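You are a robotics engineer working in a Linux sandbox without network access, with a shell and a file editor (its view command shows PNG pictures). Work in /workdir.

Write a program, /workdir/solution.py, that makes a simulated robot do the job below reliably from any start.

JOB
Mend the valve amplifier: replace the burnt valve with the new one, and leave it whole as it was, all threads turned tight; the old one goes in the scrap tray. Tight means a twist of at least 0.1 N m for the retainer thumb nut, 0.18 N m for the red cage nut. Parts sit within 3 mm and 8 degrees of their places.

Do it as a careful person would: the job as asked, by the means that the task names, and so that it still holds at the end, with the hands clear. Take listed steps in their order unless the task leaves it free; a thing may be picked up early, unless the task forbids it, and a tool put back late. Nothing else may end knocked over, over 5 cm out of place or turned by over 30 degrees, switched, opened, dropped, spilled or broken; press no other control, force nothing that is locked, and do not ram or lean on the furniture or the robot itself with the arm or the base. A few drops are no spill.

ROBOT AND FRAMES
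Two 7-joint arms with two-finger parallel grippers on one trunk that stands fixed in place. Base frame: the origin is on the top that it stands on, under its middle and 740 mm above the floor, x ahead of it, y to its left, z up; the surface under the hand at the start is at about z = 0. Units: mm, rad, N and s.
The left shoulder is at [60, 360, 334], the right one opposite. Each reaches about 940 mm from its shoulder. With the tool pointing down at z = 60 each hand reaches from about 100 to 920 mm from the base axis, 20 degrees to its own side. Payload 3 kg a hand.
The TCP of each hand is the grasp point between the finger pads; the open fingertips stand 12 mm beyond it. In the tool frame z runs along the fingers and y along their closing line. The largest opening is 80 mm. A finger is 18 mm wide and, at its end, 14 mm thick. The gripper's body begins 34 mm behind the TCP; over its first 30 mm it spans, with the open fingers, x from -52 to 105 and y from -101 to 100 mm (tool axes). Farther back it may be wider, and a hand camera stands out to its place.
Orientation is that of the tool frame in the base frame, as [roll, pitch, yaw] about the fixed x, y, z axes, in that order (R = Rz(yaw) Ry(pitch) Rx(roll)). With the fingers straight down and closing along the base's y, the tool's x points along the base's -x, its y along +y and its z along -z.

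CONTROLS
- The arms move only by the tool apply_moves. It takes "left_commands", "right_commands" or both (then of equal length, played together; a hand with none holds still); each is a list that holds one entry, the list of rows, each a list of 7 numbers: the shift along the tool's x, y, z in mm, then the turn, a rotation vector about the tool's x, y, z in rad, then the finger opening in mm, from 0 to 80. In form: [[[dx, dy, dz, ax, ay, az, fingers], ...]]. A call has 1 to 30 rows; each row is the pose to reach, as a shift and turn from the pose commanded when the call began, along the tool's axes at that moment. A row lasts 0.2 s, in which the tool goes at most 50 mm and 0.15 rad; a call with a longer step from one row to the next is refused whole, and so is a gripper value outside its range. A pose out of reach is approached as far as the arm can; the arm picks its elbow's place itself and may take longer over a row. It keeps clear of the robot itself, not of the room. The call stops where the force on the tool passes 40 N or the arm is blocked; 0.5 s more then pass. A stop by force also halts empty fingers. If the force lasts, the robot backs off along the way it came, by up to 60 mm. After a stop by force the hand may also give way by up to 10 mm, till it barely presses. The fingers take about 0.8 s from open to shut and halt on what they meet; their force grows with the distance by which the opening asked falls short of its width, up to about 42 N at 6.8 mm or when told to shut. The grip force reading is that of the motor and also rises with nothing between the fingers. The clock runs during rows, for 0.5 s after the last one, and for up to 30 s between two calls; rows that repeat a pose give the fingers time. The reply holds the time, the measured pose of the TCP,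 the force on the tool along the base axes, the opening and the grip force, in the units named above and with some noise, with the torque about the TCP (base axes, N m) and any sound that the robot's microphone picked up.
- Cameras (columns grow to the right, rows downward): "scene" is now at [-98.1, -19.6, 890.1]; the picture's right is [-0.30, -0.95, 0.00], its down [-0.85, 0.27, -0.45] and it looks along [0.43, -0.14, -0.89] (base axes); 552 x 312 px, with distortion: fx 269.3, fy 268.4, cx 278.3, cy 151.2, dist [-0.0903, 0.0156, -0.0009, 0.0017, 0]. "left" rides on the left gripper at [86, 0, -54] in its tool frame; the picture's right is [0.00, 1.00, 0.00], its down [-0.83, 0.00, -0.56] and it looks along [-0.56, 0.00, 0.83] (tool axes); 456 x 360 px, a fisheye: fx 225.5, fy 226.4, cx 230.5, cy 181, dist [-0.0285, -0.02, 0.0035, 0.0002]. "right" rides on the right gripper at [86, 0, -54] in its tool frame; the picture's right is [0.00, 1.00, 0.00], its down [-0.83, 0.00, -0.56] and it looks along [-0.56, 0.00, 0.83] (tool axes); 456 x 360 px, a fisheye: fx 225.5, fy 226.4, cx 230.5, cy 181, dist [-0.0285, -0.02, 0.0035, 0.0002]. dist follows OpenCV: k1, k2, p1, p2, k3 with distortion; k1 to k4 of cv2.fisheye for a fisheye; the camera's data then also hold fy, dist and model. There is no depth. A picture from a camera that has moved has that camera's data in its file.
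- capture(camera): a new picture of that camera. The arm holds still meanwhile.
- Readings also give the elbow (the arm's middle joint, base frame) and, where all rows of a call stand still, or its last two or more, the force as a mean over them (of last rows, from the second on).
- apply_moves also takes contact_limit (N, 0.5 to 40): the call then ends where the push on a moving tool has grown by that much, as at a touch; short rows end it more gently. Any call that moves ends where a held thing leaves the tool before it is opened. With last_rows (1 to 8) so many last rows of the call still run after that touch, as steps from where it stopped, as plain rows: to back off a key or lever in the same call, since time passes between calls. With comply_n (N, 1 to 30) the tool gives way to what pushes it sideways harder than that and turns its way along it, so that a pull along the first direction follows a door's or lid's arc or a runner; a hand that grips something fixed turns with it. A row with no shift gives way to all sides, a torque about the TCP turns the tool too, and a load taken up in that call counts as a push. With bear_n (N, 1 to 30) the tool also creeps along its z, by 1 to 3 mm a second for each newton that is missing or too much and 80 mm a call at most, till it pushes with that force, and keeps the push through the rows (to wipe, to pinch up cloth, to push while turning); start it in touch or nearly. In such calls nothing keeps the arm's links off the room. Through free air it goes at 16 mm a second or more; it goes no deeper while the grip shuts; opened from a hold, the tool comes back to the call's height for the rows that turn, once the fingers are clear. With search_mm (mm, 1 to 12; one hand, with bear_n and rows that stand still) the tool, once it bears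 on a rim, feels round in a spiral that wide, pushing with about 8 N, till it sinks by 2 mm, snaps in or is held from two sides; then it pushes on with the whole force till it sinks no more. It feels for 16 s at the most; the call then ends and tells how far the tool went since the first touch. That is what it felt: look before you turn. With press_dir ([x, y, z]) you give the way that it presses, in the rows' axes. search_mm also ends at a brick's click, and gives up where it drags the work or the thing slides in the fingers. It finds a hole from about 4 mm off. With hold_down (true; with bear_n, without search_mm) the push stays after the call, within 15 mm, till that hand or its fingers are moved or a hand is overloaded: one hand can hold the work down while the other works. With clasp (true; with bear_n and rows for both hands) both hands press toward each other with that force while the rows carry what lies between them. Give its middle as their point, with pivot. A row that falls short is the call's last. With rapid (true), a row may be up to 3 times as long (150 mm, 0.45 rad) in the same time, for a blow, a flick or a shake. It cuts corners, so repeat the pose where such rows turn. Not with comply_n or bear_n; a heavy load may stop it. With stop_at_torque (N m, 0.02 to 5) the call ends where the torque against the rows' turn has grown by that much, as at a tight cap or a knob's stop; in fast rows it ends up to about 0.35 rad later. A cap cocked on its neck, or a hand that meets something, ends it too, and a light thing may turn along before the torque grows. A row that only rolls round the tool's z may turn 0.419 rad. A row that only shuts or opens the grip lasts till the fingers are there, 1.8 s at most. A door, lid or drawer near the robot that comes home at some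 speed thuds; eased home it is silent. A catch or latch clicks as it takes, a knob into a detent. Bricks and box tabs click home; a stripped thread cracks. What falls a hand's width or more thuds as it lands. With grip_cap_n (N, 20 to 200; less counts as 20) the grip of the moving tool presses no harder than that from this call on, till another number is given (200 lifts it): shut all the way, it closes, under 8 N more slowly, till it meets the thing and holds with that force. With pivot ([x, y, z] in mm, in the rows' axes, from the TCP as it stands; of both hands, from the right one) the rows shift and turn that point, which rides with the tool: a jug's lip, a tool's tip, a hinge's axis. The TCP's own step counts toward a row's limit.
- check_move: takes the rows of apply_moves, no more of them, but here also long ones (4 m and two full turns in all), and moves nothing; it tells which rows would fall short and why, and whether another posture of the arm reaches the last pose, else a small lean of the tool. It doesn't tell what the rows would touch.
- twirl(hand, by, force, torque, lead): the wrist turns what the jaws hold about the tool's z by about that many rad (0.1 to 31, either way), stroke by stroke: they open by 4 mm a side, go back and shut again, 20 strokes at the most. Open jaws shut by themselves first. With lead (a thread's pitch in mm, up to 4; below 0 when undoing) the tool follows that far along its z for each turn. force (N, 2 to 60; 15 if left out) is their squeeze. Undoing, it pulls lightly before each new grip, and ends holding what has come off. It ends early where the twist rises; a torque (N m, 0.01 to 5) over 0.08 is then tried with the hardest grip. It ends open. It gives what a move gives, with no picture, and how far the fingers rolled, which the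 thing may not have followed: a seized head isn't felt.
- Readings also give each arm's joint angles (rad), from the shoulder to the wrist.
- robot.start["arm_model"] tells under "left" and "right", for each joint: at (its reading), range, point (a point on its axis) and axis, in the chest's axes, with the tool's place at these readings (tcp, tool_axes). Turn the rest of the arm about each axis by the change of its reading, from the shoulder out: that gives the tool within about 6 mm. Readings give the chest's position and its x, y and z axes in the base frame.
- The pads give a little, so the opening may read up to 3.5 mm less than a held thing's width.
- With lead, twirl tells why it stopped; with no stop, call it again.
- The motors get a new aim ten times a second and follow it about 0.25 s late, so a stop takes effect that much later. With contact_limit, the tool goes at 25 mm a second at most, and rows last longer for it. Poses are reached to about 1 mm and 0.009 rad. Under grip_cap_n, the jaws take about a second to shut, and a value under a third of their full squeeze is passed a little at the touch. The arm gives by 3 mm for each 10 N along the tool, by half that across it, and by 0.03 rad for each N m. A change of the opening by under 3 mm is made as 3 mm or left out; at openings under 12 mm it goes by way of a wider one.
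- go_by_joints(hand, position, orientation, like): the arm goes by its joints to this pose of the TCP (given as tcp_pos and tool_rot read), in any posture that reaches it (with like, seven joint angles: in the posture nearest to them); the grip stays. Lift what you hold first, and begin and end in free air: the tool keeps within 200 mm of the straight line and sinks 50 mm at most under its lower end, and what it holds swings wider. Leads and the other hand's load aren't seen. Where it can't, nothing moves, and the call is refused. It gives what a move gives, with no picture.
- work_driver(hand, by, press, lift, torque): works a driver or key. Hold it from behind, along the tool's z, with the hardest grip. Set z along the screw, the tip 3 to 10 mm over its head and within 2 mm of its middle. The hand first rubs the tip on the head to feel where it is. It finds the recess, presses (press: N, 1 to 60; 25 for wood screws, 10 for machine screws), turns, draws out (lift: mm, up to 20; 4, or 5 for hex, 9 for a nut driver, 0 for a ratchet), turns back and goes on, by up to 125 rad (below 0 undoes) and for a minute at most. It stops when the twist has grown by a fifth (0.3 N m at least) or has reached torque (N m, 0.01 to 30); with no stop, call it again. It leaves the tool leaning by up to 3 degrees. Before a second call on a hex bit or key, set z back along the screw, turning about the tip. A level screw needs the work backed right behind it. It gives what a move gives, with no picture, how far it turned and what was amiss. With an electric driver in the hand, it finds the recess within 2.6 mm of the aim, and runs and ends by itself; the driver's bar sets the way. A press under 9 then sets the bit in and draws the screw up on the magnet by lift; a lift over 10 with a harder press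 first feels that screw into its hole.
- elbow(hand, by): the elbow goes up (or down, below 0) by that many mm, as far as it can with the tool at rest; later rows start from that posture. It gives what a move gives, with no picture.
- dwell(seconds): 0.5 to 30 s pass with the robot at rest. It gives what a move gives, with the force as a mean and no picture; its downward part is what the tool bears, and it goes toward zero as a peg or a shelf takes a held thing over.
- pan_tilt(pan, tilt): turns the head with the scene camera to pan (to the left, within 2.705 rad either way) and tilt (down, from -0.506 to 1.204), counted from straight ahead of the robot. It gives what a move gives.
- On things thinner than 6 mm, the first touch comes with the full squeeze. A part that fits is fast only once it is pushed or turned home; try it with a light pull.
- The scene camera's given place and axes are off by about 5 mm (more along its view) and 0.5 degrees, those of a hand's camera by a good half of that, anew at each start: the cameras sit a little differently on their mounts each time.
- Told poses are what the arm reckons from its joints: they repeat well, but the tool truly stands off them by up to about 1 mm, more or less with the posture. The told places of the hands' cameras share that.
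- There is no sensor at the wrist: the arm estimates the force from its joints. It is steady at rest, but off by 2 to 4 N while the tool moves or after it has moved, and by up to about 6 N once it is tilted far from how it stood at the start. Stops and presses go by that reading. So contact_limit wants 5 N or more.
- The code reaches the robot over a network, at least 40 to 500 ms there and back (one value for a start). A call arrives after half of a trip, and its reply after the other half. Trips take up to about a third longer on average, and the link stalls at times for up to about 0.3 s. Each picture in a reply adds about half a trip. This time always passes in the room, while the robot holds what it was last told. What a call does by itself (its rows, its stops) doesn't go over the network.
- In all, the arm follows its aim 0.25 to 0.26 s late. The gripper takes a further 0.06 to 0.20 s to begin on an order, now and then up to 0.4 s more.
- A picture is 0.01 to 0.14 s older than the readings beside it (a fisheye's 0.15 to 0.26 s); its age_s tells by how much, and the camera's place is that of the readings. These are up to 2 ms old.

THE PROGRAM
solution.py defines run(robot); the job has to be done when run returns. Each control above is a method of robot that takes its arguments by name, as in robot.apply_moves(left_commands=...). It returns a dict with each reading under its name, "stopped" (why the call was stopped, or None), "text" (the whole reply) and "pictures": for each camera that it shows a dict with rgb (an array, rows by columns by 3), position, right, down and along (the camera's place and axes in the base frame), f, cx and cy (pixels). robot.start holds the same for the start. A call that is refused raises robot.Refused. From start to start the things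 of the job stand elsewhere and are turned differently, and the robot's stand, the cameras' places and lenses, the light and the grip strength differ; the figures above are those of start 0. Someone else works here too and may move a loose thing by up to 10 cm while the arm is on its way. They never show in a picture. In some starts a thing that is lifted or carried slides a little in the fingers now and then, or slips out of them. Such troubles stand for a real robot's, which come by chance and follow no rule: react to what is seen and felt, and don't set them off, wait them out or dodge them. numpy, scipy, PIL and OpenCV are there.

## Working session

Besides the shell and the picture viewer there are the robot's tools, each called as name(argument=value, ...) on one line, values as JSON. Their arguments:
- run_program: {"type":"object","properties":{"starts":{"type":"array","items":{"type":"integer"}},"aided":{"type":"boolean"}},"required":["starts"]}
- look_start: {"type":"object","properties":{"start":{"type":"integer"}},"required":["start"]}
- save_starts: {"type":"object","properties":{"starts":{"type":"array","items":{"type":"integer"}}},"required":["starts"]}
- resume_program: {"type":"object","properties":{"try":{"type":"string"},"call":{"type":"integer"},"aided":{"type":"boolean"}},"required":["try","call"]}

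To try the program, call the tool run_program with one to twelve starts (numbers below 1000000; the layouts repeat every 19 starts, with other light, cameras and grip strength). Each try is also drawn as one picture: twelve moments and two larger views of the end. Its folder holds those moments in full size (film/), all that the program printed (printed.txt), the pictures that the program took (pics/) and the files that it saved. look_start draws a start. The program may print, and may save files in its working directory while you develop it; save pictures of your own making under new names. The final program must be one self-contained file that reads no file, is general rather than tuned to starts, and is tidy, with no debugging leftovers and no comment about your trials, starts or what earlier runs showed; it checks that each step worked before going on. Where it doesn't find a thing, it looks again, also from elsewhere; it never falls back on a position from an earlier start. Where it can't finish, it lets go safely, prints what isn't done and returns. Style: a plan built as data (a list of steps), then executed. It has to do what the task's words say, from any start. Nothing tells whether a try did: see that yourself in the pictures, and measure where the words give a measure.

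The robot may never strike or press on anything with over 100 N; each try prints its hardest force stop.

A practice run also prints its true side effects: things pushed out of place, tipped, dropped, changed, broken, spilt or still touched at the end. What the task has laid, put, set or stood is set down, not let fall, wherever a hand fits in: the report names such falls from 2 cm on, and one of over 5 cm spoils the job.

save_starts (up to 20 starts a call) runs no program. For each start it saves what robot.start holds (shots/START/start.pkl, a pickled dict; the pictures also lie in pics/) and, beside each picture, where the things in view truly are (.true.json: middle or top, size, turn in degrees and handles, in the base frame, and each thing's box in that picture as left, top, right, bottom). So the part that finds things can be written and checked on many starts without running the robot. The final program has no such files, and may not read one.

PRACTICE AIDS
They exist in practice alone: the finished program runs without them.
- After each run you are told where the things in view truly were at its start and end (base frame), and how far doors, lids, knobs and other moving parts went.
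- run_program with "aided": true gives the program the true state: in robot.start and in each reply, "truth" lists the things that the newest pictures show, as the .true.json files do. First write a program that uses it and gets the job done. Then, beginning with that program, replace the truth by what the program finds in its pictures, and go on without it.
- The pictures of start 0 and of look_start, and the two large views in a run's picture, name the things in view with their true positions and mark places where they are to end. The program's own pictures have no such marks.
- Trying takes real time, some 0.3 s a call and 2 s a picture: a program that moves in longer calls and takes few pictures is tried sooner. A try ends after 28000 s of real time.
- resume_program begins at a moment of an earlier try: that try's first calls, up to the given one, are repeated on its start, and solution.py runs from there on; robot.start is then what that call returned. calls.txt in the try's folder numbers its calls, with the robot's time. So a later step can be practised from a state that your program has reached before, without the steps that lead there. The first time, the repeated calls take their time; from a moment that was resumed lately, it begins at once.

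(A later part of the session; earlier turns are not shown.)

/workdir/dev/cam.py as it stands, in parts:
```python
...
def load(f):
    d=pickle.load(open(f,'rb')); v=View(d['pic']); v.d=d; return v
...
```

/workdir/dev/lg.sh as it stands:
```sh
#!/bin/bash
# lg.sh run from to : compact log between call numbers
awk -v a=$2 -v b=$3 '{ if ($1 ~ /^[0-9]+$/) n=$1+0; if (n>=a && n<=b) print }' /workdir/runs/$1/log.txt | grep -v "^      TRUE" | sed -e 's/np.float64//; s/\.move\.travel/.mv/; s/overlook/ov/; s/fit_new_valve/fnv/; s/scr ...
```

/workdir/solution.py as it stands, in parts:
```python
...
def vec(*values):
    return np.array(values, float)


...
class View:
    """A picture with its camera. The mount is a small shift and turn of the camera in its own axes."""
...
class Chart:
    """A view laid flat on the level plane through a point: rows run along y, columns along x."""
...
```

```bash
cd /workdir; dev/lg.sh 040_start130 415 510 190 | grep -v "find_loose\|views_round"
```

```text
415 _probe.fnv.outer.skew_in_socket PIC left [165.0 -2.0 245.0]
   > find_mark -181
   > skew_in_socket -0.9
STEP 415 fnv True
417 t745 _probe.put_back.locate.glance_at.ov.move_to_first L [461.3 377.6 88.8] yaw -90 tilt 15 F [-0.6 -0.2 2.1] Tz -0.27 w 41.8 0.2 q [0.0 0.1 -0.0 2.7 -0.7 0.4 -1.0] ez636   
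418 _probe.put_back.locate.glance_at.ov PIC left [462.0 446.0 164.0]
   > sightings ('retainer' [([461.4 446.7 3.0] -90.0)])
420 t748 _probe.put_back.take.move L [462.5 446.9 24.5] yaw -90 F [-1.0 -0.3 2.2] Tz -0.1 w 47.8 0.0 q [-0.3 0.4 0.1 2.6 -0.2 0.1 -1.6] ez600   
421 _probe.put_back.take PIC left [464.0 533.0 79.0]
   > sightings ('retainer' [([460.3 447.0 3.0] -89.9)])
422 t750 _probe.put_back.take.close_on.settle L [462.2 446.7 24.7] yaw -90 F [0.4 0.6 1.8] Tz -0.26 w 47.8 0.0 q [-0.3 0.4 0.1 2.6 -0.2 0.1 -1.6] ez600   
423 t752 _probe.put_back.take.close_on.settle L [462.3 446.8 22.6] yaw -90 F [-1.3 -1.3 1.6] Tz -0.15 w 47.8 0.0 q [-0.3 0.4 0.1 2.6 -0.2 0.1 -1.6] ez599   
424 t753 _probe.put_back.take.close_on.settle L [461.5 446.3 22.6] yaw -90 F [0.4 0.3 2.4] Tz -0.23 w 47.8 0.1 q [-0.3 0.4 0.1 2.6 -0.2 0.1 -1.6] ez599   
425 t754 _probe.put_back.take.close_on.feel L [461.7 446.9 14.7] yaw -90 F [0.9 -1.0 2.0] Tz -0.15 w 47.8 0.1 q [-0.3 0.4 0.1 2.6 -0.2 0.1 -1.6] ez594 CL8  
426 t756 _probe.put_back.take.close_on.grip.fingers L [461.6 446.9 14.7] yaw -90 F [1.1 -1.0 2.3] Tz -0.14 w 35.1 37.7 q [-0.3 0.4 0.1 2.6 -0.2 0.1 -1.6] ez594 cap200  
427 t757 _probe.put_back.take.lift L [461.1 447.0 39.2] yaw -90 F [-0.7 -1.1 0.3] Tz -0.35 w 35.1 38.4 q [-0.4 0.3 0.1 2.7 -0.2 0.2 -1.6] ez610   
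429 t762 _probe.put_back.lower_onto.move L [253.2 -2.3 205.7] yaw -90 F [1.5 1.1 -0.2] Tz -0.26 w 35.1 37.8 q [0.3 -0.3 0.8 2.7 0.3 0.7 -0.7] ez653   
430 t764 _probe.put_back.lower_onto.settle L [254.1 -3.0 205.5] yaw -90 F [-0.5 -0.4 2.1] Tz -0.14 w 35.1 38.6 q [0.3 -0.3 0.8 2.6 0.3 0.7 -0.7] ez653   
431 t765 _probe.put_back.lower_onto.settle L [253.9 -2.5 206.3] yaw -90 F [1.9 0.0 1.5] Tz -0.22 w 35.1 37.6 q [0.3 -0.3 0.8 2.7 0.3 0.7 -0.7] ez653   
432 t768 _probe.put_back.lower_onto.feel L [253.6 -2.6 168.4] yaw -90 F [0.5 -0.2 3.4] Tz -0.1 w 35.1 37.9 q [0.2 -0.2 0.9 2.7 0.2 0.6 -0.7] ez654 CL8  
433 t769 _probe.put_back.lower_onto.settle L [253.6 -2.4 168.2] yaw -90 F [1.3 0.8 2.3] Tz -0.31 w 35.1 38.3 q [0.2 -0.2 0.9 2.7 0.2 0.6 -0.7] ez654   
434 t771 _probe.put_back.lower_onto.settle L [253.7 -2.4 168.1] yaw -90 F [-0.1 -0.3 1.9] Tz -0.22 w 35.1 38.2 q [0.2 -0.2 0.9 2.7 0.2 0.6 -0.7] ez654   
435 t772 _probe.put_back.lower_onto.settle L [253.9 -2.6 167.9] yaw -90 F [0.3 -0.7 1.7] Tz -0.23 w 35.1 37.8 q [0.2 -0.2 0.9 2.7 0.2 0.6 -0.7] ez654   
436 t774 _probe.put_back.lower_onto.feel L [254.5 -3.0 162.6] yaw -90 F [1.8 -0.7 2.4] Tz -0.29 w 35.1 37.8 q [0.2 -0.1 0.9 2.7 0.2 0.6 -0.6] ez654 CL8 STOP row 5 touch
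437 t780 _probe.put_back.lower_onto L [251.5 -2.1 148.5] yaw -90 tilt 1 F [0.3 0.8 1.1] Tz -0.19 w 35.1 38.2 q [0.2 -0.1 0.9 2.7 0.1 0.5 -0.6] ez653 {'bear_n': 7 'search_mm': 4} STOP row 3 i
438 t781 _probe.put_back.release.fingers L [251.5 -2.1 148.4] yaw -90 tilt 1 F [0.1 0.8 0.4] Tz -0.18 w 48.1 0.1 q [0.2 -0.1 0.9 2.7 0.1 0.5 -0.6] ez653   
439 t782 _probe.put_back.release.back_off L [251.5 -2.0 198.7] yaw -90 F [0.1 -0.6 0.1] Tz -0.31 w 48.1 0.1 q [0.3 -0.3 0.8 2.7 0.3 0.7 -0.7] ez654   
441 t785 _probe.put_back.glance_at.ov.move_to_first L [253.4 -72.1 221.6] yaw -90 tilt 15 F [1.1 -0.7 1.8] Tz -0.23 w 48.1 0.1 q [0.2 0.1 1.0 2.3 -0.2 1.1 -0.2] ez644   
442 _probe.put_back.glance_at.ov PIC left [254.0 -3.0 297.0]
   > sightings ('retainer' [([252.7 -2.1 137.0] -89.6)])
STEP 442 put_back retainer True
   > REALIGN probe cage False score 0.50 d [-1.8 1.7] dyaw -0.77 at [252.3 64.0] used
453 t798 _probe.do_up.locate.glance_at.ov.move_to_first L [398.0 377.7 120.5] yaw -90 tilt 15 F [2.0 -1.2 -0.2] Tz -0.34 w 48.1 0.1 q [-0.4 -0.1 0.4 2.9 -0.5 0.4 -1.1] ez658   
454 _probe.do_up.locate.glance_at.ov PIC left [399.0 447.0 196.0]
   > sightings ('outer thumb nut' [[397.9 446.2 13.5]])
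456 t802 _probe.do_up.start_thread.take.move L [399.1 446.5 33.5] yaw -90 F [0.9 1.4 1.6] Tz -0.04 w 28.1 0.2 q [-0.5 0.3 0.1 2.8 -0.4 0.1 -1.5] ez618   
457 _probe.do_up.start_thread.take PIC left [400.0 533.0 88.0]
   > sightings ('outer thumb nut' [[398.6 446.1 13.5]])
458 t803 _probe.do_up.start_thread.take.close_on.settle L [398.9 446.5 33.9] yaw -90 F [-0.1 0.9 1.5] Tz -0.19 w 28.1 0.0 q [-0.5 0.3 0.1 2.8 -0.4 0.1 -1.5] ez618   
459 t805 _probe.do_up.start_thread.take.close_on.settle L [397.7 446.0 33.2] yaw -90 F [-0.3 1.2 1.1] Tz -0.22 w 28.1 0.0 q [-0.5 0.3 0.1 2.8 -0.4 0.1 -1.5] ez618   
460 t806 _probe.do_up.start_thread.take.close_on.feel L [397.9 446.2 18.1] yaw -90 F [1.4 0.6 1.7] Tz -0.18 w 28.1 0.1 q [-0.4 0.3 0.0 2.8 -0.5 0.0 -1.5] ez607 CL8  
461 t808 _probe.do_up.start_thread.take.close_on.grip.fingers L [397.9 446.1 18.0] yaw -90 F [1.4 0.5 1.5] Tz -0.17 w 15.9 37.8 q [-0.4 0.3 0.0 2.8 -0.5 0.0 -1.5] ez607 cap200  
462 t809 _probe.do_up.start_thread.take.release.fingers L [397.9 446.1 17.9] yaw -90 F [1.3 0.6 1.6] Tz -0.17 w 28.1 0.1 q [-0.4 0.3 0.0 2.8 -0.5 0.0 -1.5] ez607   
463 t810 _probe.do_up.start_thread.take.release.back_off L [398.0 445.7 48.0] yaw -90 F [-0.7 -0.7 1.1] Tz -0.3 w 28.1 0.1 q [-0.6 0.2 0.2 2.8 -0.4 0.1 -1.6] ez628   
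465 t816 _probe.do_up.start_thread.take.move L [398.0 446.0 33.8] yaw 0 F [-0.6 -0.1 1.8] Tz -0.25 w 28.1 0.0 q [-0.8 0.3 0.4 2.8 -0.9 0.1 0.4] ez613   
466 _probe.do_up.start_thread.take PIC left [312.0 445.0 88.0]
   > sightings ('outer thumb nut' [[398.1 445.9 13.5]])
467 t818 _probe.do_up.start_thread.take.close_on.settle L [397.5 445.9 33.8] yaw 0 F [-0.1 0.8 1.3] Tz -0.25 w 28.1 0.1 q [-0.8 0.3 0.4 2.8 -0.9 0.1 0.4] ez614   
468 t819 _probe.do_up.start_thread.take.close_on.settle L [398.5 446.2 33.6] yaw 0 F [-0.8 -0.5 1.5] Tz -0.21 w 28.1 0.0 q [-0.8 0.3 0.4 2.8 -0.9 0.1 0.4] ez613   
469 t821 _probe.do_up.start_thread.take.close_on.settle L [397.9 446.2 33.5] yaw 0 F [0.1 -0.1 1.8] Tz -0.12 w 28.1 0.1 q [-0.8 0.3 0.4 2.8 -0.9 0.1 0.4] ez613   
470 t822 _probe.do_up.start_thread.take.close_on.feel L [397.8 445.7 18.0] yaw 0 F [-0.1 -1.0 2.9] Tz -0.1 w 28.1 0.1 q [-0.8 0.4 0.3 2.7 -1.1 0.1 0.6] ez601 CL8  
471 t824 _probe.do_up.start_thread.take.close_on.grip.fingers L [397.8 445.8 18.0] yaw 0 F [0.0 -0.8 2.9] Tz -0.12 w 15.9 38.3 q [-0.8 0.4 0.3 2.7 -1.1 0.1 0.6] ez601 cap200  
472 t825 _probe.do_up.start_thread.take.lift L [397.6 446.0 42.6] yaw 0 F [0.6 0.4 1.2] Tz -0.54 w 15.9 38.1 q [-0.9 0.3 0.5 2.8 -0.8 0.2 0.4] ez619   
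474 t831 _probe.do_up.start_thread.lower_onto.move L [254.8 -34.2 186.8] yaw 30 F [0.8 0.3 0.7] Tz -0.27 w 15.7 37.9 q [-0.3 -0.5 1.5 2.5 0.7 0.8 1.1] ez616   
475 t832 _probe.do_up.start_thread.lower_onto.settle L [255.0 -34.2 187.0] yaw 30 F [-1.0 -0.1 0.5] Tz -0.06 w 15.7 38.1 q [-0.3 -0.5 1.5 2.5 0.7 0.8 1.1] ez616   
476 t834 _probe.do_up.start_thread.lower_onto.settle L [254.1 -34.4 188.2] yaw 30 F [0.4 -0.5 1.7] Tz -0.16 w 15.7 37.6 q [-0.3 -0.5 1.5 2.5 0.7 0.8 1.1] ez616   
477 t835 _probe.do_up.start_thread.lower_onto.settle L [254.4 -33.7 187.8] yaw 30 F [0.3 0.7 1.8] Tz -0.22 w 15.7 38.3 q [-0.3 -0.5 1.5 2.5 0.7 0.8 1.1] ez617   
478 t836 _probe.do_up.start_thread.lower_onto.feel L [254.6 -34.0 177.7] yaw 30 F [-0.1 -1.2 4.0] Tz -0.23 w 15.7 37.9 q [-0.3 -0.5 1.5 2.5 0.7 0.8 1.1] ez617 CL8  
479 t838 _probe.do_up.start_thread.lower_onto.settle L [254.6 -33.7 178.3] yaw 30 F [0.6 -0.9 -0.6] Tz -0.16 w 15.7 38.1 q [-0.3 -0.5 1.5 2.5 0.7 0.8 1.1] ez615   
480 t840 _probe.do_up.start_thread.lower_onto.feel L [255.2 -33.6 168.4] yaw 30 F [2.1 3.6 3.1] Tz -0.16 w 15.7 38.1 q [-0.4 -0.5 1.6 2.5 0.7 0.8 1.1] ez615 CL8 STOP row 6 touch
481 t849 _probe.do_up.start_thread.lower_onto L [261.9 -34.0 160.2] yaw 30 F [-0.3 -1.4 1.1] Tz -0.15 w 15.7 38.4 q [-0.5 -0.5 1.6 2.5 0.7 0.7 1.1] ez615 {'bear_n': 6 'search_mm': 4} STOP ro
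482 t850 _probe.do_up.start_thread.release.fingers L [261.9 -34.0 160.1] yaw 30 F [-0.3 -1.1 1.5] Tz -0.15 w 27.8 0.1 q [-0.5 -0.5 1.6 2.5 0.7 0.7 1.1] ez615   
483 t851 _probe.do_up.start_thread.release.back_off L [261.9 -34.1 185.6] yaw 30 F [0.5 -0.2 -0.4] Tz -0.36 w 27.8 0.1 q [-0.3 -0.5 1.5 2.5 0.7 0.8 1.1] ez618   
485 t855 _probe.do_up.grip_on_thread.centre_on.ov.move_to_first L [302.9 -83.0 219.3] yaw -45 tilt 15 F [0.8 1.4 0.5] Tz -0.25 w 27.8 0.0 q [-1.0 -0.3 2.0 2.1 0.4 1.2 -0.0] ez620   
486 _probe.do_up.grip_on_thread.centre_on.ov PIC left [255.0 -34.0 294.0]
   > sightings ('outer thumb nut' [[261.6 -33.8 153.8]])
488 t858 _probe.do_up.grip_on_thread.centre_on.ov.move_to_first L [247.8 -83.3 279.1] yaw -45 tilt 15 F [2.1 0.8 0.7] Tz -0.26 w 27.8 0.0 q [-0.7 -0.0 1.9 2.2 0.1 1.2 0.3] ez650   
489 _probe.do_up.grip_on_thread.centre_on.ov PIC left [200.0 -34.0 354.0]
   > sightings ('outer thumb nut' [[260.5 -33.6 153.8]])
491 t861 _probe.do_up.grip_on_thread.centre_on.ov.move_to_first L [358.1 -82.8 279.4] yaw -45 tilt 15 F [-0.5 1.0 0.1] Tz -0.33 w 27.8 0.0 q [-1.1 -0.4 2.0 1.9 0.4 1.3 -0.1] ez617   
492 _probe.do_up.grip_on_thread.centre_on.ov PIC left [310.0 -34.0 354.0]
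   > sightings ('outer thumb nut' [[264.4 -33.5 153.8]])
494 t864 _probe.do_up.grip_on_thread.centre_on.ov.move_to_first L [302.9 -17.3 279.3] yaw -45 tilt 15 F [1.4 -1.2 1.3] Tz -0.32 w 27.8 0.0 q [-0.9 0.3 1.9 2.3 -0.2 1.2 0.4] ez646   
495 _probe.do_up.grip_on_thread.centre_on.ov PIC left [255.0 32.0 354.0]
   > sightings ('outer thumb nut' [])
497 t867 _probe.do_up.grip_on_thread.centre_on.ov.move_to_first L [303.7 -147.9 279.2] yaw -45 tilt 15 F [-0.5 1.0 1.7] Tz -0.23 w 27.8 0.1 q [-1.1 -0.5 2.0 1.8 0.5 1.4 0.0] ez598   
498 _probe.do_up.grip_on_thread.centre_on.ov PIC left [256.0 -99.0 354.0]
   > sightings ('outer thumb nut' [[262.5 -35.6 153.8]])
## Mishap: the outer thumb nut is not seen on its thread.
499 t868 _probe.free_hands.fingers L [303.7 -147.9 279.2] yaw -45 tilt 15 F [-0.3 1.3 1.8] Tz -0.22 w 39.7 0.1 q [-1.1 -0.5 2.0 1.8 0.5 1.4 0.0] ez598   
500 t869 _probe.free_hands.back_off L [308.8 -153.2 308.0] yaw -45 tilt 15 F [-0.8 1.8 -1.9] Tz -0.36 w 39.7 0.1 q [-1.1 -0.5 2.0 1.8 0.5 1.5 0.0] ez599   
501 t871 _probe.untwist L [308.5 -152.8 400.6] yaw -45 tilt 15 F [2.1 -0.1 -0.4] Tz -0.36 w 39.7 0.0 q [-1.1 -0.4 2.0 1.6 0.4 1.7 0.1] ez611   
502 t875 _probe.untwist.swing_to L [450.2 150.2 529.7] yaw 180 F [0.2 -0.4 3.8] Tz -0.25 w 39.7 0.1 q [0.5 -0.3 -0.0 1.9 -0.0 1.6 -2.6] ez659   
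```

```bash
cd /workdir; dev/lg.sh 040_start130 502 860 200 | grep -v "views_round\|CHK\|CHECK" | cut -c1-210 | sed 's/_probe.do_up.locate.retrieve.//' | head -90; grep "TRUE" runs/040_start130/log.txt | sed -n '75,200p' | grep -o "('nut', \[2[0-9.]*, [-0-9.]*, 1[0-9.]*\], [-0-9]*, [0-9.]*)" | uniq -c
```

```text
502 t875 _probe.untwist.swing_to L [450.2 150.2 529.7] yaw 180 F [0.2 -0.4 3.8] Tz -0.25 w 39.7 0.1 q [0.5 -0.3 -0.0 1.9 -0.0 1.6 -2.6] ez659   
   > REALIGN real cage False score 0.49 d [-1.5 2.1] dyaw -0.77 at [252.6 64.5] used
   > find_loose ('outer thumb nut' 40 (0.26) [252.0 -2.8 145.3] 324 'aspect' 2 'ground' 132.3)
   > find_loose ('outer thumb nut' 4 (0.17) [252.0 -4.0 147.3] 325 'aspect' 2 'ground' 134.3)
   > find_loose ('outer thumb nut' 160 (0.23) [263.3 -33.4 148.5] 2 'aspect' 0 'ground' 135.0)
   > find_loose ('outer thumb nut' 160 (0.67) [262.9 -33.7 148.5] 4 'aspect' 0 'ground' 135.0)
   > find_loose ('outer thumb nut' 40 (0.27) [255.1 -4.1 142.5] -1 'aspect' 0 'ground' 129.0)
   > find_loose ('outer thumb nut' 4 (0.17) [252.6 -4.9 146.0] 345 'aspect' 2 'ground' 133.0)
   > find_loose ('outer thumb nut' 160 (0.3) [255.1 -2.7 133.5] -2 'aspect' 0 'ground' 120.0)
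   > find_loose ('outer thumb nut' 40 (0.23) [252.3 -1.5 139.0] 327 'aspect' 2 'ground' 126.0)
   > find_loose ('outer thumb nut' 4 (0.15) [252.3 -0.1 135.0] 299 'aspect' 2 'ground' 122.0)
   > find_loose ('outer thumb nut' 160 (0.78) [262.9 -32.1 148.5] 2 'aspect' 0 'ground' 135.0)
   > find_loose ('outer thumb nut' 40 (0.28) [255.0 -4.0 140.5] -1 'aspect' 0 'ground' 127.0)
   > find_loose ('outer thumb nut' 4 (0.16) [253.5 -3.9 144.0] 202 'aspect' 2 'ground' 131.0)
   > find_loose ('outer thumb nut' 160 (0.5) [283.4 -284.7 136.6] 270 'aspect' 1 'ground' 127.5)
   > find_loose ('outer thumb nut' 40 (0.49) [287.7 -323.3 144.6] 271 'aspect' 1 'ground' 135.5)
   > find_loose ('outer thumb nut' 4 (0.41) [289.5 -323.2 144.6] 92 'aspect' 1 'ground' 135.5)
   > find_loose ('outer thumb nut' 160 (0.92) [265.1 -34.4 148.5] 3 'aspect' 0 'ground' 135.0)
   > find_loose ('outer thumb nut' 40 (0.28) [254.9 -4.2 140.5] 0 'aspect' 0 'ground' 127.0)
   > find_loose ('outer thumb nut' 4 (0.17) [253.6 -2.8 146.0] 313 'aspect' 2 'ground' 133.0)
   > find_loose ('outer thumb nut' 160 (0.55) [276.1 -43.0 133.5] 3 'aspect' 0 'ground' 120.0)
   > find_loose ('outer thumb nut' 40 (0.55) [262.1 -32.2 141.5] 5 'aspect' 0 'ground' 128.0)
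   > find_loose ('outer thumb nut' 4 (0.55) [262.6 -33.1 141.5] 0 'aspect' 0 'ground' 128.0)
612 t1082 upside_down.ov.move_to_first L [267.6 -31.0 198.7] yaw -152 tilt 1 F [0.7 1.6 0.1] Tz -0.26 w 39.7 0.0 q [-0.7 0.5 1.7 2.5 -0.7 0.8 -1.1] ez615   
613 upside_down.ov PIC left [345.0 10.0 252.0]
   > sightings ('outer thumb nut' [[256.1 -37.8 141.5]])
   > shows_collar False
617 t1087 set_down_anew.outer.approach.move L [249.4 -33.2 172.9] yaw -90 F [1.6 0.6 1.7] Tz -0.18 w 52.8 0.1 q [-0.7 0.2 1.8 2.6 -0.4 0.6 -0.2] ez646   
   > approach (0 -1 0 0 (5.3) 90)
618 t1089 set_down_anew.close_on.settle L [249.7 -33.4 172.7] yaw -90 F [0.9 -0.2 1.3] Tz -0.22 w 52.8 0.1 q [-0.7 0.2 1.8 2.6 -0.4 0.6 -0.2] ez646   
619 t1091 set_down_anew.close_on.feel L [249.8 -32.8 141.6] yaw -90 F [0.7 -0.8 1.8] Tz -0.14 w 52.8 0.0 q [-0.3 0.2 1.3 2.6 -0.3 0.5 -0.2] ez642 CL8  
620 t1093 set_down_anew.close_on.feel L [249.9 -32.7 135.3] yaw -90 F [1.2 0.2 2.7] Tz -0.12 w 52.8 0.2 q [-0.2 0.2 1.3 2.6 -0.4 0.5 -0.2] ez639 CL6  
621 t1094 set_down_anew.close_on.grip.fingers L [251.5 -32.5 135.4] yaw -90 F [5.1 2.2 0.4] Tz -0.21 w 35.4 38.2 q [-0.2 0.2 1.3 2.6 -0.4 0.5 -0.2] ez638 cap200  
## Mishap: the outer thumb nut is not between the fingers.
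622 t1096 _probe.free_hands.fingers L [251.5 -32.6 135.4] yaw -90 F [1.0 0.5 0.4] Tz -0.22 w 47.6 0.1 q [-0.2 0.2 1.3 2.6 -0.4 0.5 -0.2] ez638   
623 t1097 _probe.free_hands.back_off L [249.9 -33.3 165.2] yaw -90 F [0.9 1.2 -1.2] Tz -0.22 w 47.6 0.2 q [-0.6 0.2 1.7 2.6 -0.3 0.6 -0.2] ez647   
624 t1099 _probe.untwist L [250.1 -33.6 400.1] yaw -90 F [1.4 -0.8 0.6] Tz -0.23 w 47.6 0.1 q [-1.0 0.6 2.3 2.3 -0.5 1.3 -0.1] ez625   
625 t1104 _probe.untwist.swing_to L [450.1 150.0 530.2] yaw 180 F [0.9 -1.0 -2.0] Tz -0.24 w 47.6 0.1 q [0.5 -0.3 -0.0 1.9 -0.0 1.6 -2.6] ez659   
   > REALIGN real cage False score 0.51 d [-0.1 -0.6] dyaw -0.07 at [252.5 63.9] 
   > find_loose ('outer thumb nut' 40 (0.27) [251.5 -4.7 137.5] 0 'aspect' 0 'ground' 124.0)
   > find_loose ('outer thumb nut' 4 (0.22) [250.3 -2.8 137.0] 336 'aspect' 2 'ground' 124.0)
   > find_loose ('outer thumb nut' 160 (0.47) [342.6 113.1 166.6] 202 'aspect' 1 'ground' 157.5)
   > find_loose ('outer thumb nut' 40 (-0.0) [317.9 128.9 174.6] 90 'aspect' 1 'ground' 165.5)
   > find_loose ('outer thumb nut' 4 (-0.06) [318.6 122.8 170.6] 270 'aspect' 1 'ground' 161.5)
   > find_loose ('outer thumb nut' 160 (0.46) [278.7 -193.6 144.1] 95 'aspect' 1 'ground' 135.0)
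   > find_loose ('outer thumb nut' 40 (0.31) [282.7 -234.9 156.0] 83 'aspect' 2 'ground' 143.0)
   > find_loose ('outer thumb nut' 4 (0.36) [286.1 -245.0 148.1] 89 'aspect' 1 'ground' 139.0)
   > find_loose ('outer thumb nut' 160 (0.43) [367.8 168.1 159.1] 250 'aspect' 1 'ground' 150.0)
   > find_loose ('outer thumb nut' 40 (0.3) [371.6 206.3 167.1] 157 'aspect' 1 'ground' 158.0)
   > find_loose ('outer thumb nut' 4 (0.22) [367.2 211.3 167.1] 314 'aspect' 1 'ground' 158.0)
   > find_loose ('outer thumb nut' 160 (0.43) [276.8 -156.4 174.1] 85 'aspect' 1 'ground' 165.0)
   > find_loose ('outer thumb nut' 40 (0.04) [285.2 -200.5 186.0] 267 'aspect' 2 'ground' 173.0)
   > find_loose ('outer thumb nut' 4 (0.31) [286.2 -205.6 186.0] 135 'aspect' 2 'ground' 173.0)
   > find_loose ('outer thumb nut' 160 (0.85) [261.7 -32.8 148.5] 0 'aspect' 0 'ground' 135.0)
   > find_loose ('outer thumb nut' 40 (0.26) [261.8 -34.3 150.5] 5 'aspect' 0 'ground' 137.0)
   > find_loose ('outer thumb nut' 4 (0.21) [262.1 -34.8 150.5] 1 'aspect' 0 'ground' 137.0)
   > find_loose ('outer thumb nut' 160 (0.55) [261.3 -21.4 133.5] 24 'aspect' 0 'ground' 120.0)
   > find_loose ('outer thumb nut' 40 (0.22) [255.6 1.1 135.5] 1 'aspect' 0 'ground' 122.0)
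   > find_loose ('outer thumb nut' 4 (0.2) [255.4 -1.3 133.0] 221 'aspect' 2 'ground' 120.0)
   > find_loose ('outer thumb nut' 160 (0.48) [273.5 224.4 129.1] 83 'aspect' 1 'ground' 120.0)
   > find_loose ('outer thumb nut' 40 (0.49) [317.3 266.1 133.1] 259 'aspect' 1 'ground' 124.0)
   > find_loose ('outer thumb nut' 4 (0.49) [318.6 266.7 129.1] 266 'aspect' 1 'ground' 120.0)
753 t1353 set_down_anew.outer.approach.move L [315.6 254.1 162.7] yaw 86 tilt 25 F [1.8 -2.5 2.8] Tz -0.33 w 28.4 0.0 q [-0.4 -0.9 1.3 2.9 0.6 0.9 1.6] ez553   
   > approach (0 1 25 0 (8.4) 0)
754 t1355 set_down_anew.close_on.settle L [315.4 254.4 162.7] yaw 86 tilt 25 F [1.3 -2.0 2.2] Tz -0.24 w 28.4 0.1 q [-0.4 -0.9 1.3 2.9 0.6 0.9 1.6] ez550   
755 t1356 set_down_anew.close_on.settle L [317.0 254.9 162.9] yaw 86 tilt 25 F [3.0 -2.3 1.5] Tz -0.17 w 28.4 0.1 q [-0.4 -0.9 1.3 2.9 0.6 0.9 1.6] ez551   
756 t1358 set_down_anew.close_on.settle L [318.0 255.0 162.0] yaw 86 tilt 25 F [0.7 -0.3 1.3] Tz -0.18 w 28.4 0.1 q [-0.4 -0.9 1.3 2.9 0.6 0.9 1.6] ez551   
757 t1360 set_down_anew.close_on.feel L [318.5 266.1 138.0] yaw 86 tilt 25 F [1.6 -1.9 1.9] Tz -0.31 w 28.4 0.0 q [-0.5 -0.8 1.4 3.0 0.7 0.8 1.6] ez562 CL8  
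758 t1361 set_down_anew.close_on.feel L [318.9 266.1 130.6] yaw 86 tilt 25 F [1.9 -1.2 1.5] Tz -0.21 w 28.4 0.0 q [-0.6 -0.8 1.4 3.0 0.7 0.8 1.6] ez565 CL6  
759 t1362 set_down_anew.close_on.grip.fingers L [318.9 266.2 130.6] yaw 86 tilt 25 F [1.8 -0.8 1.4] Tz -0.21 w 0.0 26.3 q [-0.6 -0.8 1.4 3.0 0.7 0.8 1.6] ez565 cap200  
## Mishap: the outer thumb nut is not between the fingers.
760 t1364 _probe.free_hands.fingers L [318.8 266.2 130.5] yaw 86 tilt 25 F [1.8 -1.0 1.5] Tz -0.21 w 11.9 0.1 q [-0.6 -0.8 1.4 3.0 0.7 0.8 1.6] ez565   
761 t1365 _probe.free_hands.back_off L [317.4 253.6 158.1] yaw 86 tilt 25 F [0.8 -0.8 -1.8] Tz -0.32 w 11.9 0.1 q [-0.5 -0.9 1.3 2.9 0.6 0.9 1.6] ez554   
762 t1368 _probe.untwist L [319.0 254.2 400.8] yaw 86 tilt 25 F [1.8 -0.8 -0.9] Tz -0.51 w 11.9 0.0 q [-0.4 -1.1 0.8 2.6 0.2 1.5 1.5] ez520   
763 t1374 _probe.untwist.swing_to L [450.0 149.9 529.9] yaw -180 F [-1.2 0.5 1.3] Tz -0.23 w 11.9 0.0 q [0.5 -0.3 0.0 1.9 0.0 1.6 -2.6] ez659   
   > REALIGN real cage False score 0.53 d [0.4 -0.3] dyaw -0.04 at [253.0 64.2] 
   > find_loose ('outer thumb nut' 40 (0.52) [337.1 287.2 133.1] 266 'aspect' 1 'ground' 124.0)
   > find_loose ('outer thumb nut' 4 (0.45) [338.4 286.9 133.1] 267 'aspect' 1 'ground' 124.0)
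   > find_loose ('outer thumb nut' 160 (0.56) [460.8 262.0 28.0] 160 'aspect' 2 'ground' 15.0)
   > find_loose ('outer thumb nut' 40 (0.49) [459.7 261.6 28.0] 117 'aspect' 2 'ground' 15.0)
   > find_loose ('outer thumb nut' 4 (0.43) [459.8 262.6 26.0] 127 'aspect' 2 'ground' 13.0)
   > find_loose ('outer thumb nut' 160 (0.5) [474.6 305.4 9.1] 78 'aspect' 1 'ground' 0.0)
   > find_loose ('outer thumb nut' 40 (0.44) [460.5 262.3 17.1] 14 'aspect' 1 'ground' 8.0)
   > find_loose ('outer thumb nut' 4 (0.47) [459.4 258.4 9.1] 9 'aspect' 1 'ground' 0.0)
813 t1462 set_down_anew.outer.approach.move L [456.3 263.8 44.6] yaw 21 tilt 10 F [-0.5 -1.6 3.4] Tz -0.09 w 28.1 0.1 q [-0.3 0.3 0.5 2.7 0.1 0.0 0.4] ez609   
   > approach (0 -1 0 -10 (9.9) -12)
814 t1463 set_down_anew.close_on.settle L [456.0 264.5 44.5] yaw 21 tilt 10 F [0.9 -0.8 0.3] Tz -0.15 w 28.1 0.0 q [-0.3 0.3 0.5 2.7 0.1 0.0 0.4] ez608   
815 t1464 set_down_anew.close_on.settle L [457.7 263.9 44.3] yaw 21 tilt 10 F [1.8 0.6 0.6] Tz -0.25 w 28.1 0.1 q [-0.3 0.3 0.5 2.7 0.1 0.0 0.4] ez608   
816 t1466 set_down_anew.close_on.settle L [457.1 264.6 44.8] yaw 21 tilt 10 F [1.4 0.8 3.0] Tz -0.22 w 28.1 0.2 q [-0.3 0.3 0.5 2.7 0.1 0.0 0.4] ez609   
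817 t1468 set_down_anew.close_on.feel L [458.5 260.8 21.0] yaw 21 tilt 10 F [1.2 -0.3 1.7] Tz -0.26 w 28.1 0.0 q [-0.2 0.4 0.4 2.7 0.0 -0.0 0.5] ez592 CL8 STOP row 8 touch
     17 ('nut', [262.0, -34.0, 143.0], -172, 0)
     62 ('nut', [261.0, -34.0, 143.0], -167, 0)
```

```bash
cd /workdir; grep "PIC" runs/040_start130/log.txt | awk '$1>=486 && $1<=615' | cut -c1-150 | sed 's/_probe.do_up.//' | head -40; cat > dev/zoom.py <<'EOF'
import sys,pickle; sys.path.insert(0,'/workdir')
from solution import *
from PIL import Image, ImageDraw
run=sys.argv[1]; p=vec(*map(float,sys.argv[2].split(','))); ims=[]
for n in sys.argv[3:]:
    d=pickle.load(open('/workdir/runs/%s/c%04d.pkl'%(run,int(n)),'rb')); c=Chart(View(d['pic'],d['mount']),p,50,0.35)
    im=Image.fromarray(c.rgb[::-1].astype('uint8')); ImageDraw.Draw(im).text((3,3),n+' '+str(np.round(d['pic']['position'])),fill='red'); ims.append(np.array(im))
while len(ims)%4: ims.append(ims[0]*0)
Image.fromarray(np.vstack([np.hstack(ims[i:i+4]) for i in range(0,len(ims),4)])).save('/tmp/z.png')
EOF
```

```text
486 grip_on_thread.centre_on.overlook PIC left [255.0, -34.0, 294.0]
489 grip_on_thread.centre_on.overlook PIC left [200.0, -34.0, 354.0]
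492 grip_on_thread.centre_on.overlook PIC left [310.0, -34.0, 354.0]
495 grip_on_thread.centre_on.overlook PIC left [255.0, 32.0, 354.0]
498 grip_on_thread.centre_on.overlook PIC left [256.0, -99.0, 354.0]
505 _probe._logged_realign.realign.views_round.overlook PIC left [220.0, 112.0, 400.0]
508 _probe._logged_realign.realign.views_round.overlook PIC left [220.0, 12.0, 401.0]
511 _probe._logged_realign.realign.views_round.overlook PIC left [245.0, 62.0, 400.0]
514 locate.retrieve.seek.examine.views_round.overlook PIC left [242.0, -9.0, 287.0]
517 locate.retrieve.seek.examine.views_round.overlook PIC left [243.0, -58.0, 288.0]
520 locate.retrieve.seek.examine.views_round.overlook PIC left [255.0, -34.0, 288.0]
523 locate.retrieve.seek.views_round.overlook PIC left [230.0, 16.0, 318.0]
526 locate.retrieve.seek.views_round.overlook PIC left [230.0, -83.0, 318.0]
529 locate.retrieve.seek.views_round.overlook PIC left [255.0, -34.0, 319.0]
532 locate.retrieve.seek.views_round.overlook PIC left [268.0, 54.0, 318.0]
535 locate.retrieve.seek.views_round.overlook PIC left [268.0, -46.0, 319.0]
538 locate.retrieve.seek.views_round.overlook PIC left [293.0, 4.0, 318.0]
541 locate.retrieve.seek.examine.views_round.overlook PIC left [252.0, -9.0, 282.0]
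544 locate.retrieve.seek.examine.views_round.overlook PIC left [252.0, -58.0, 282.0]
547 locate.retrieve.seek.examine.views_round.overlook PIC left [264.0, -34.0, 282.0]
550 locate.retrieve.seek.examine.views_round.overlook PIC left [244.0, 22.0, 267.0]
553 locate.retrieve.seek.examine.views_round.overlook PIC left [244.0, -27.0, 267.0]
556 locate.retrieve.seek.examine.views_round.overlook PIC left [256.0, -3.0, 267.0]
559 locate.retrieve.seek.views_round.overlook PIC left [246.0, -116.0, 318.0]
562 locate.retrieve.seek.views_round.overlook PIC left [247.0, -216.0, 318.0]
565 locate.retrieve.seek.views_round.overlook PIC left [271.0, -167.0, 318.0]
568 locate.retrieve.seek.examine.views_round.overlook PIC left [252.0, -8.0, 282.0]
571 locate.retrieve.seek.examine.views_round.overlook PIC left [252.0, -56.0, 282.0]
574 locate.retrieve.seek.examine.views_round.overlook PIC left [264.0, -32.0, 282.0]
577 locate.retrieve.seek.examine.views_round.overlook PIC left [274.0, -261.0, 274.0]
580 locate.retrieve.seek.examine.views_round.overlook PIC left [274.0, -310.0, 274.0]
583 locate.retrieve.seek.examine.views_round.overlook PIC left [285.0, -285.0, 274.0]
586 locate.retrieve.seek.views_round.overlook PIC left [119.0, 116.0, 318.0]
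589 locate.retrieve.seek.views_round.overlook PIC left [119.0, 16.0, 318.0]
592 locate.retrieve.seek.views_round.overlook PIC left [143.0, 65.0, 319.0]
595 locate.retrieve.seek.examine.views_round.overlook PIC left [253.0, -10.0, 282.0]
598 locate.retrieve.seek.examine.views_round.overlook PIC left [254.0, -59.0, 282.0]
601 locate.retrieve.seek.examine.views_round.overlook PIC left [267.0, -35.0, 282.0]
604 locate.retrieve.seek.examine.views_round.overlook PIC left [265.0, -18.0, 267.0]
607 locate.retrieve.seek.examine.views_round.overlook PIC left [265.0, -68.0, 267.0]
```

```bash
cd /workdir; python3 dev/zoom.py 040_start130 262,-34,150 486 489 492 495 514 517 520 523 541 544 547 532 535 538 586 592
```

```text
(no output)
```

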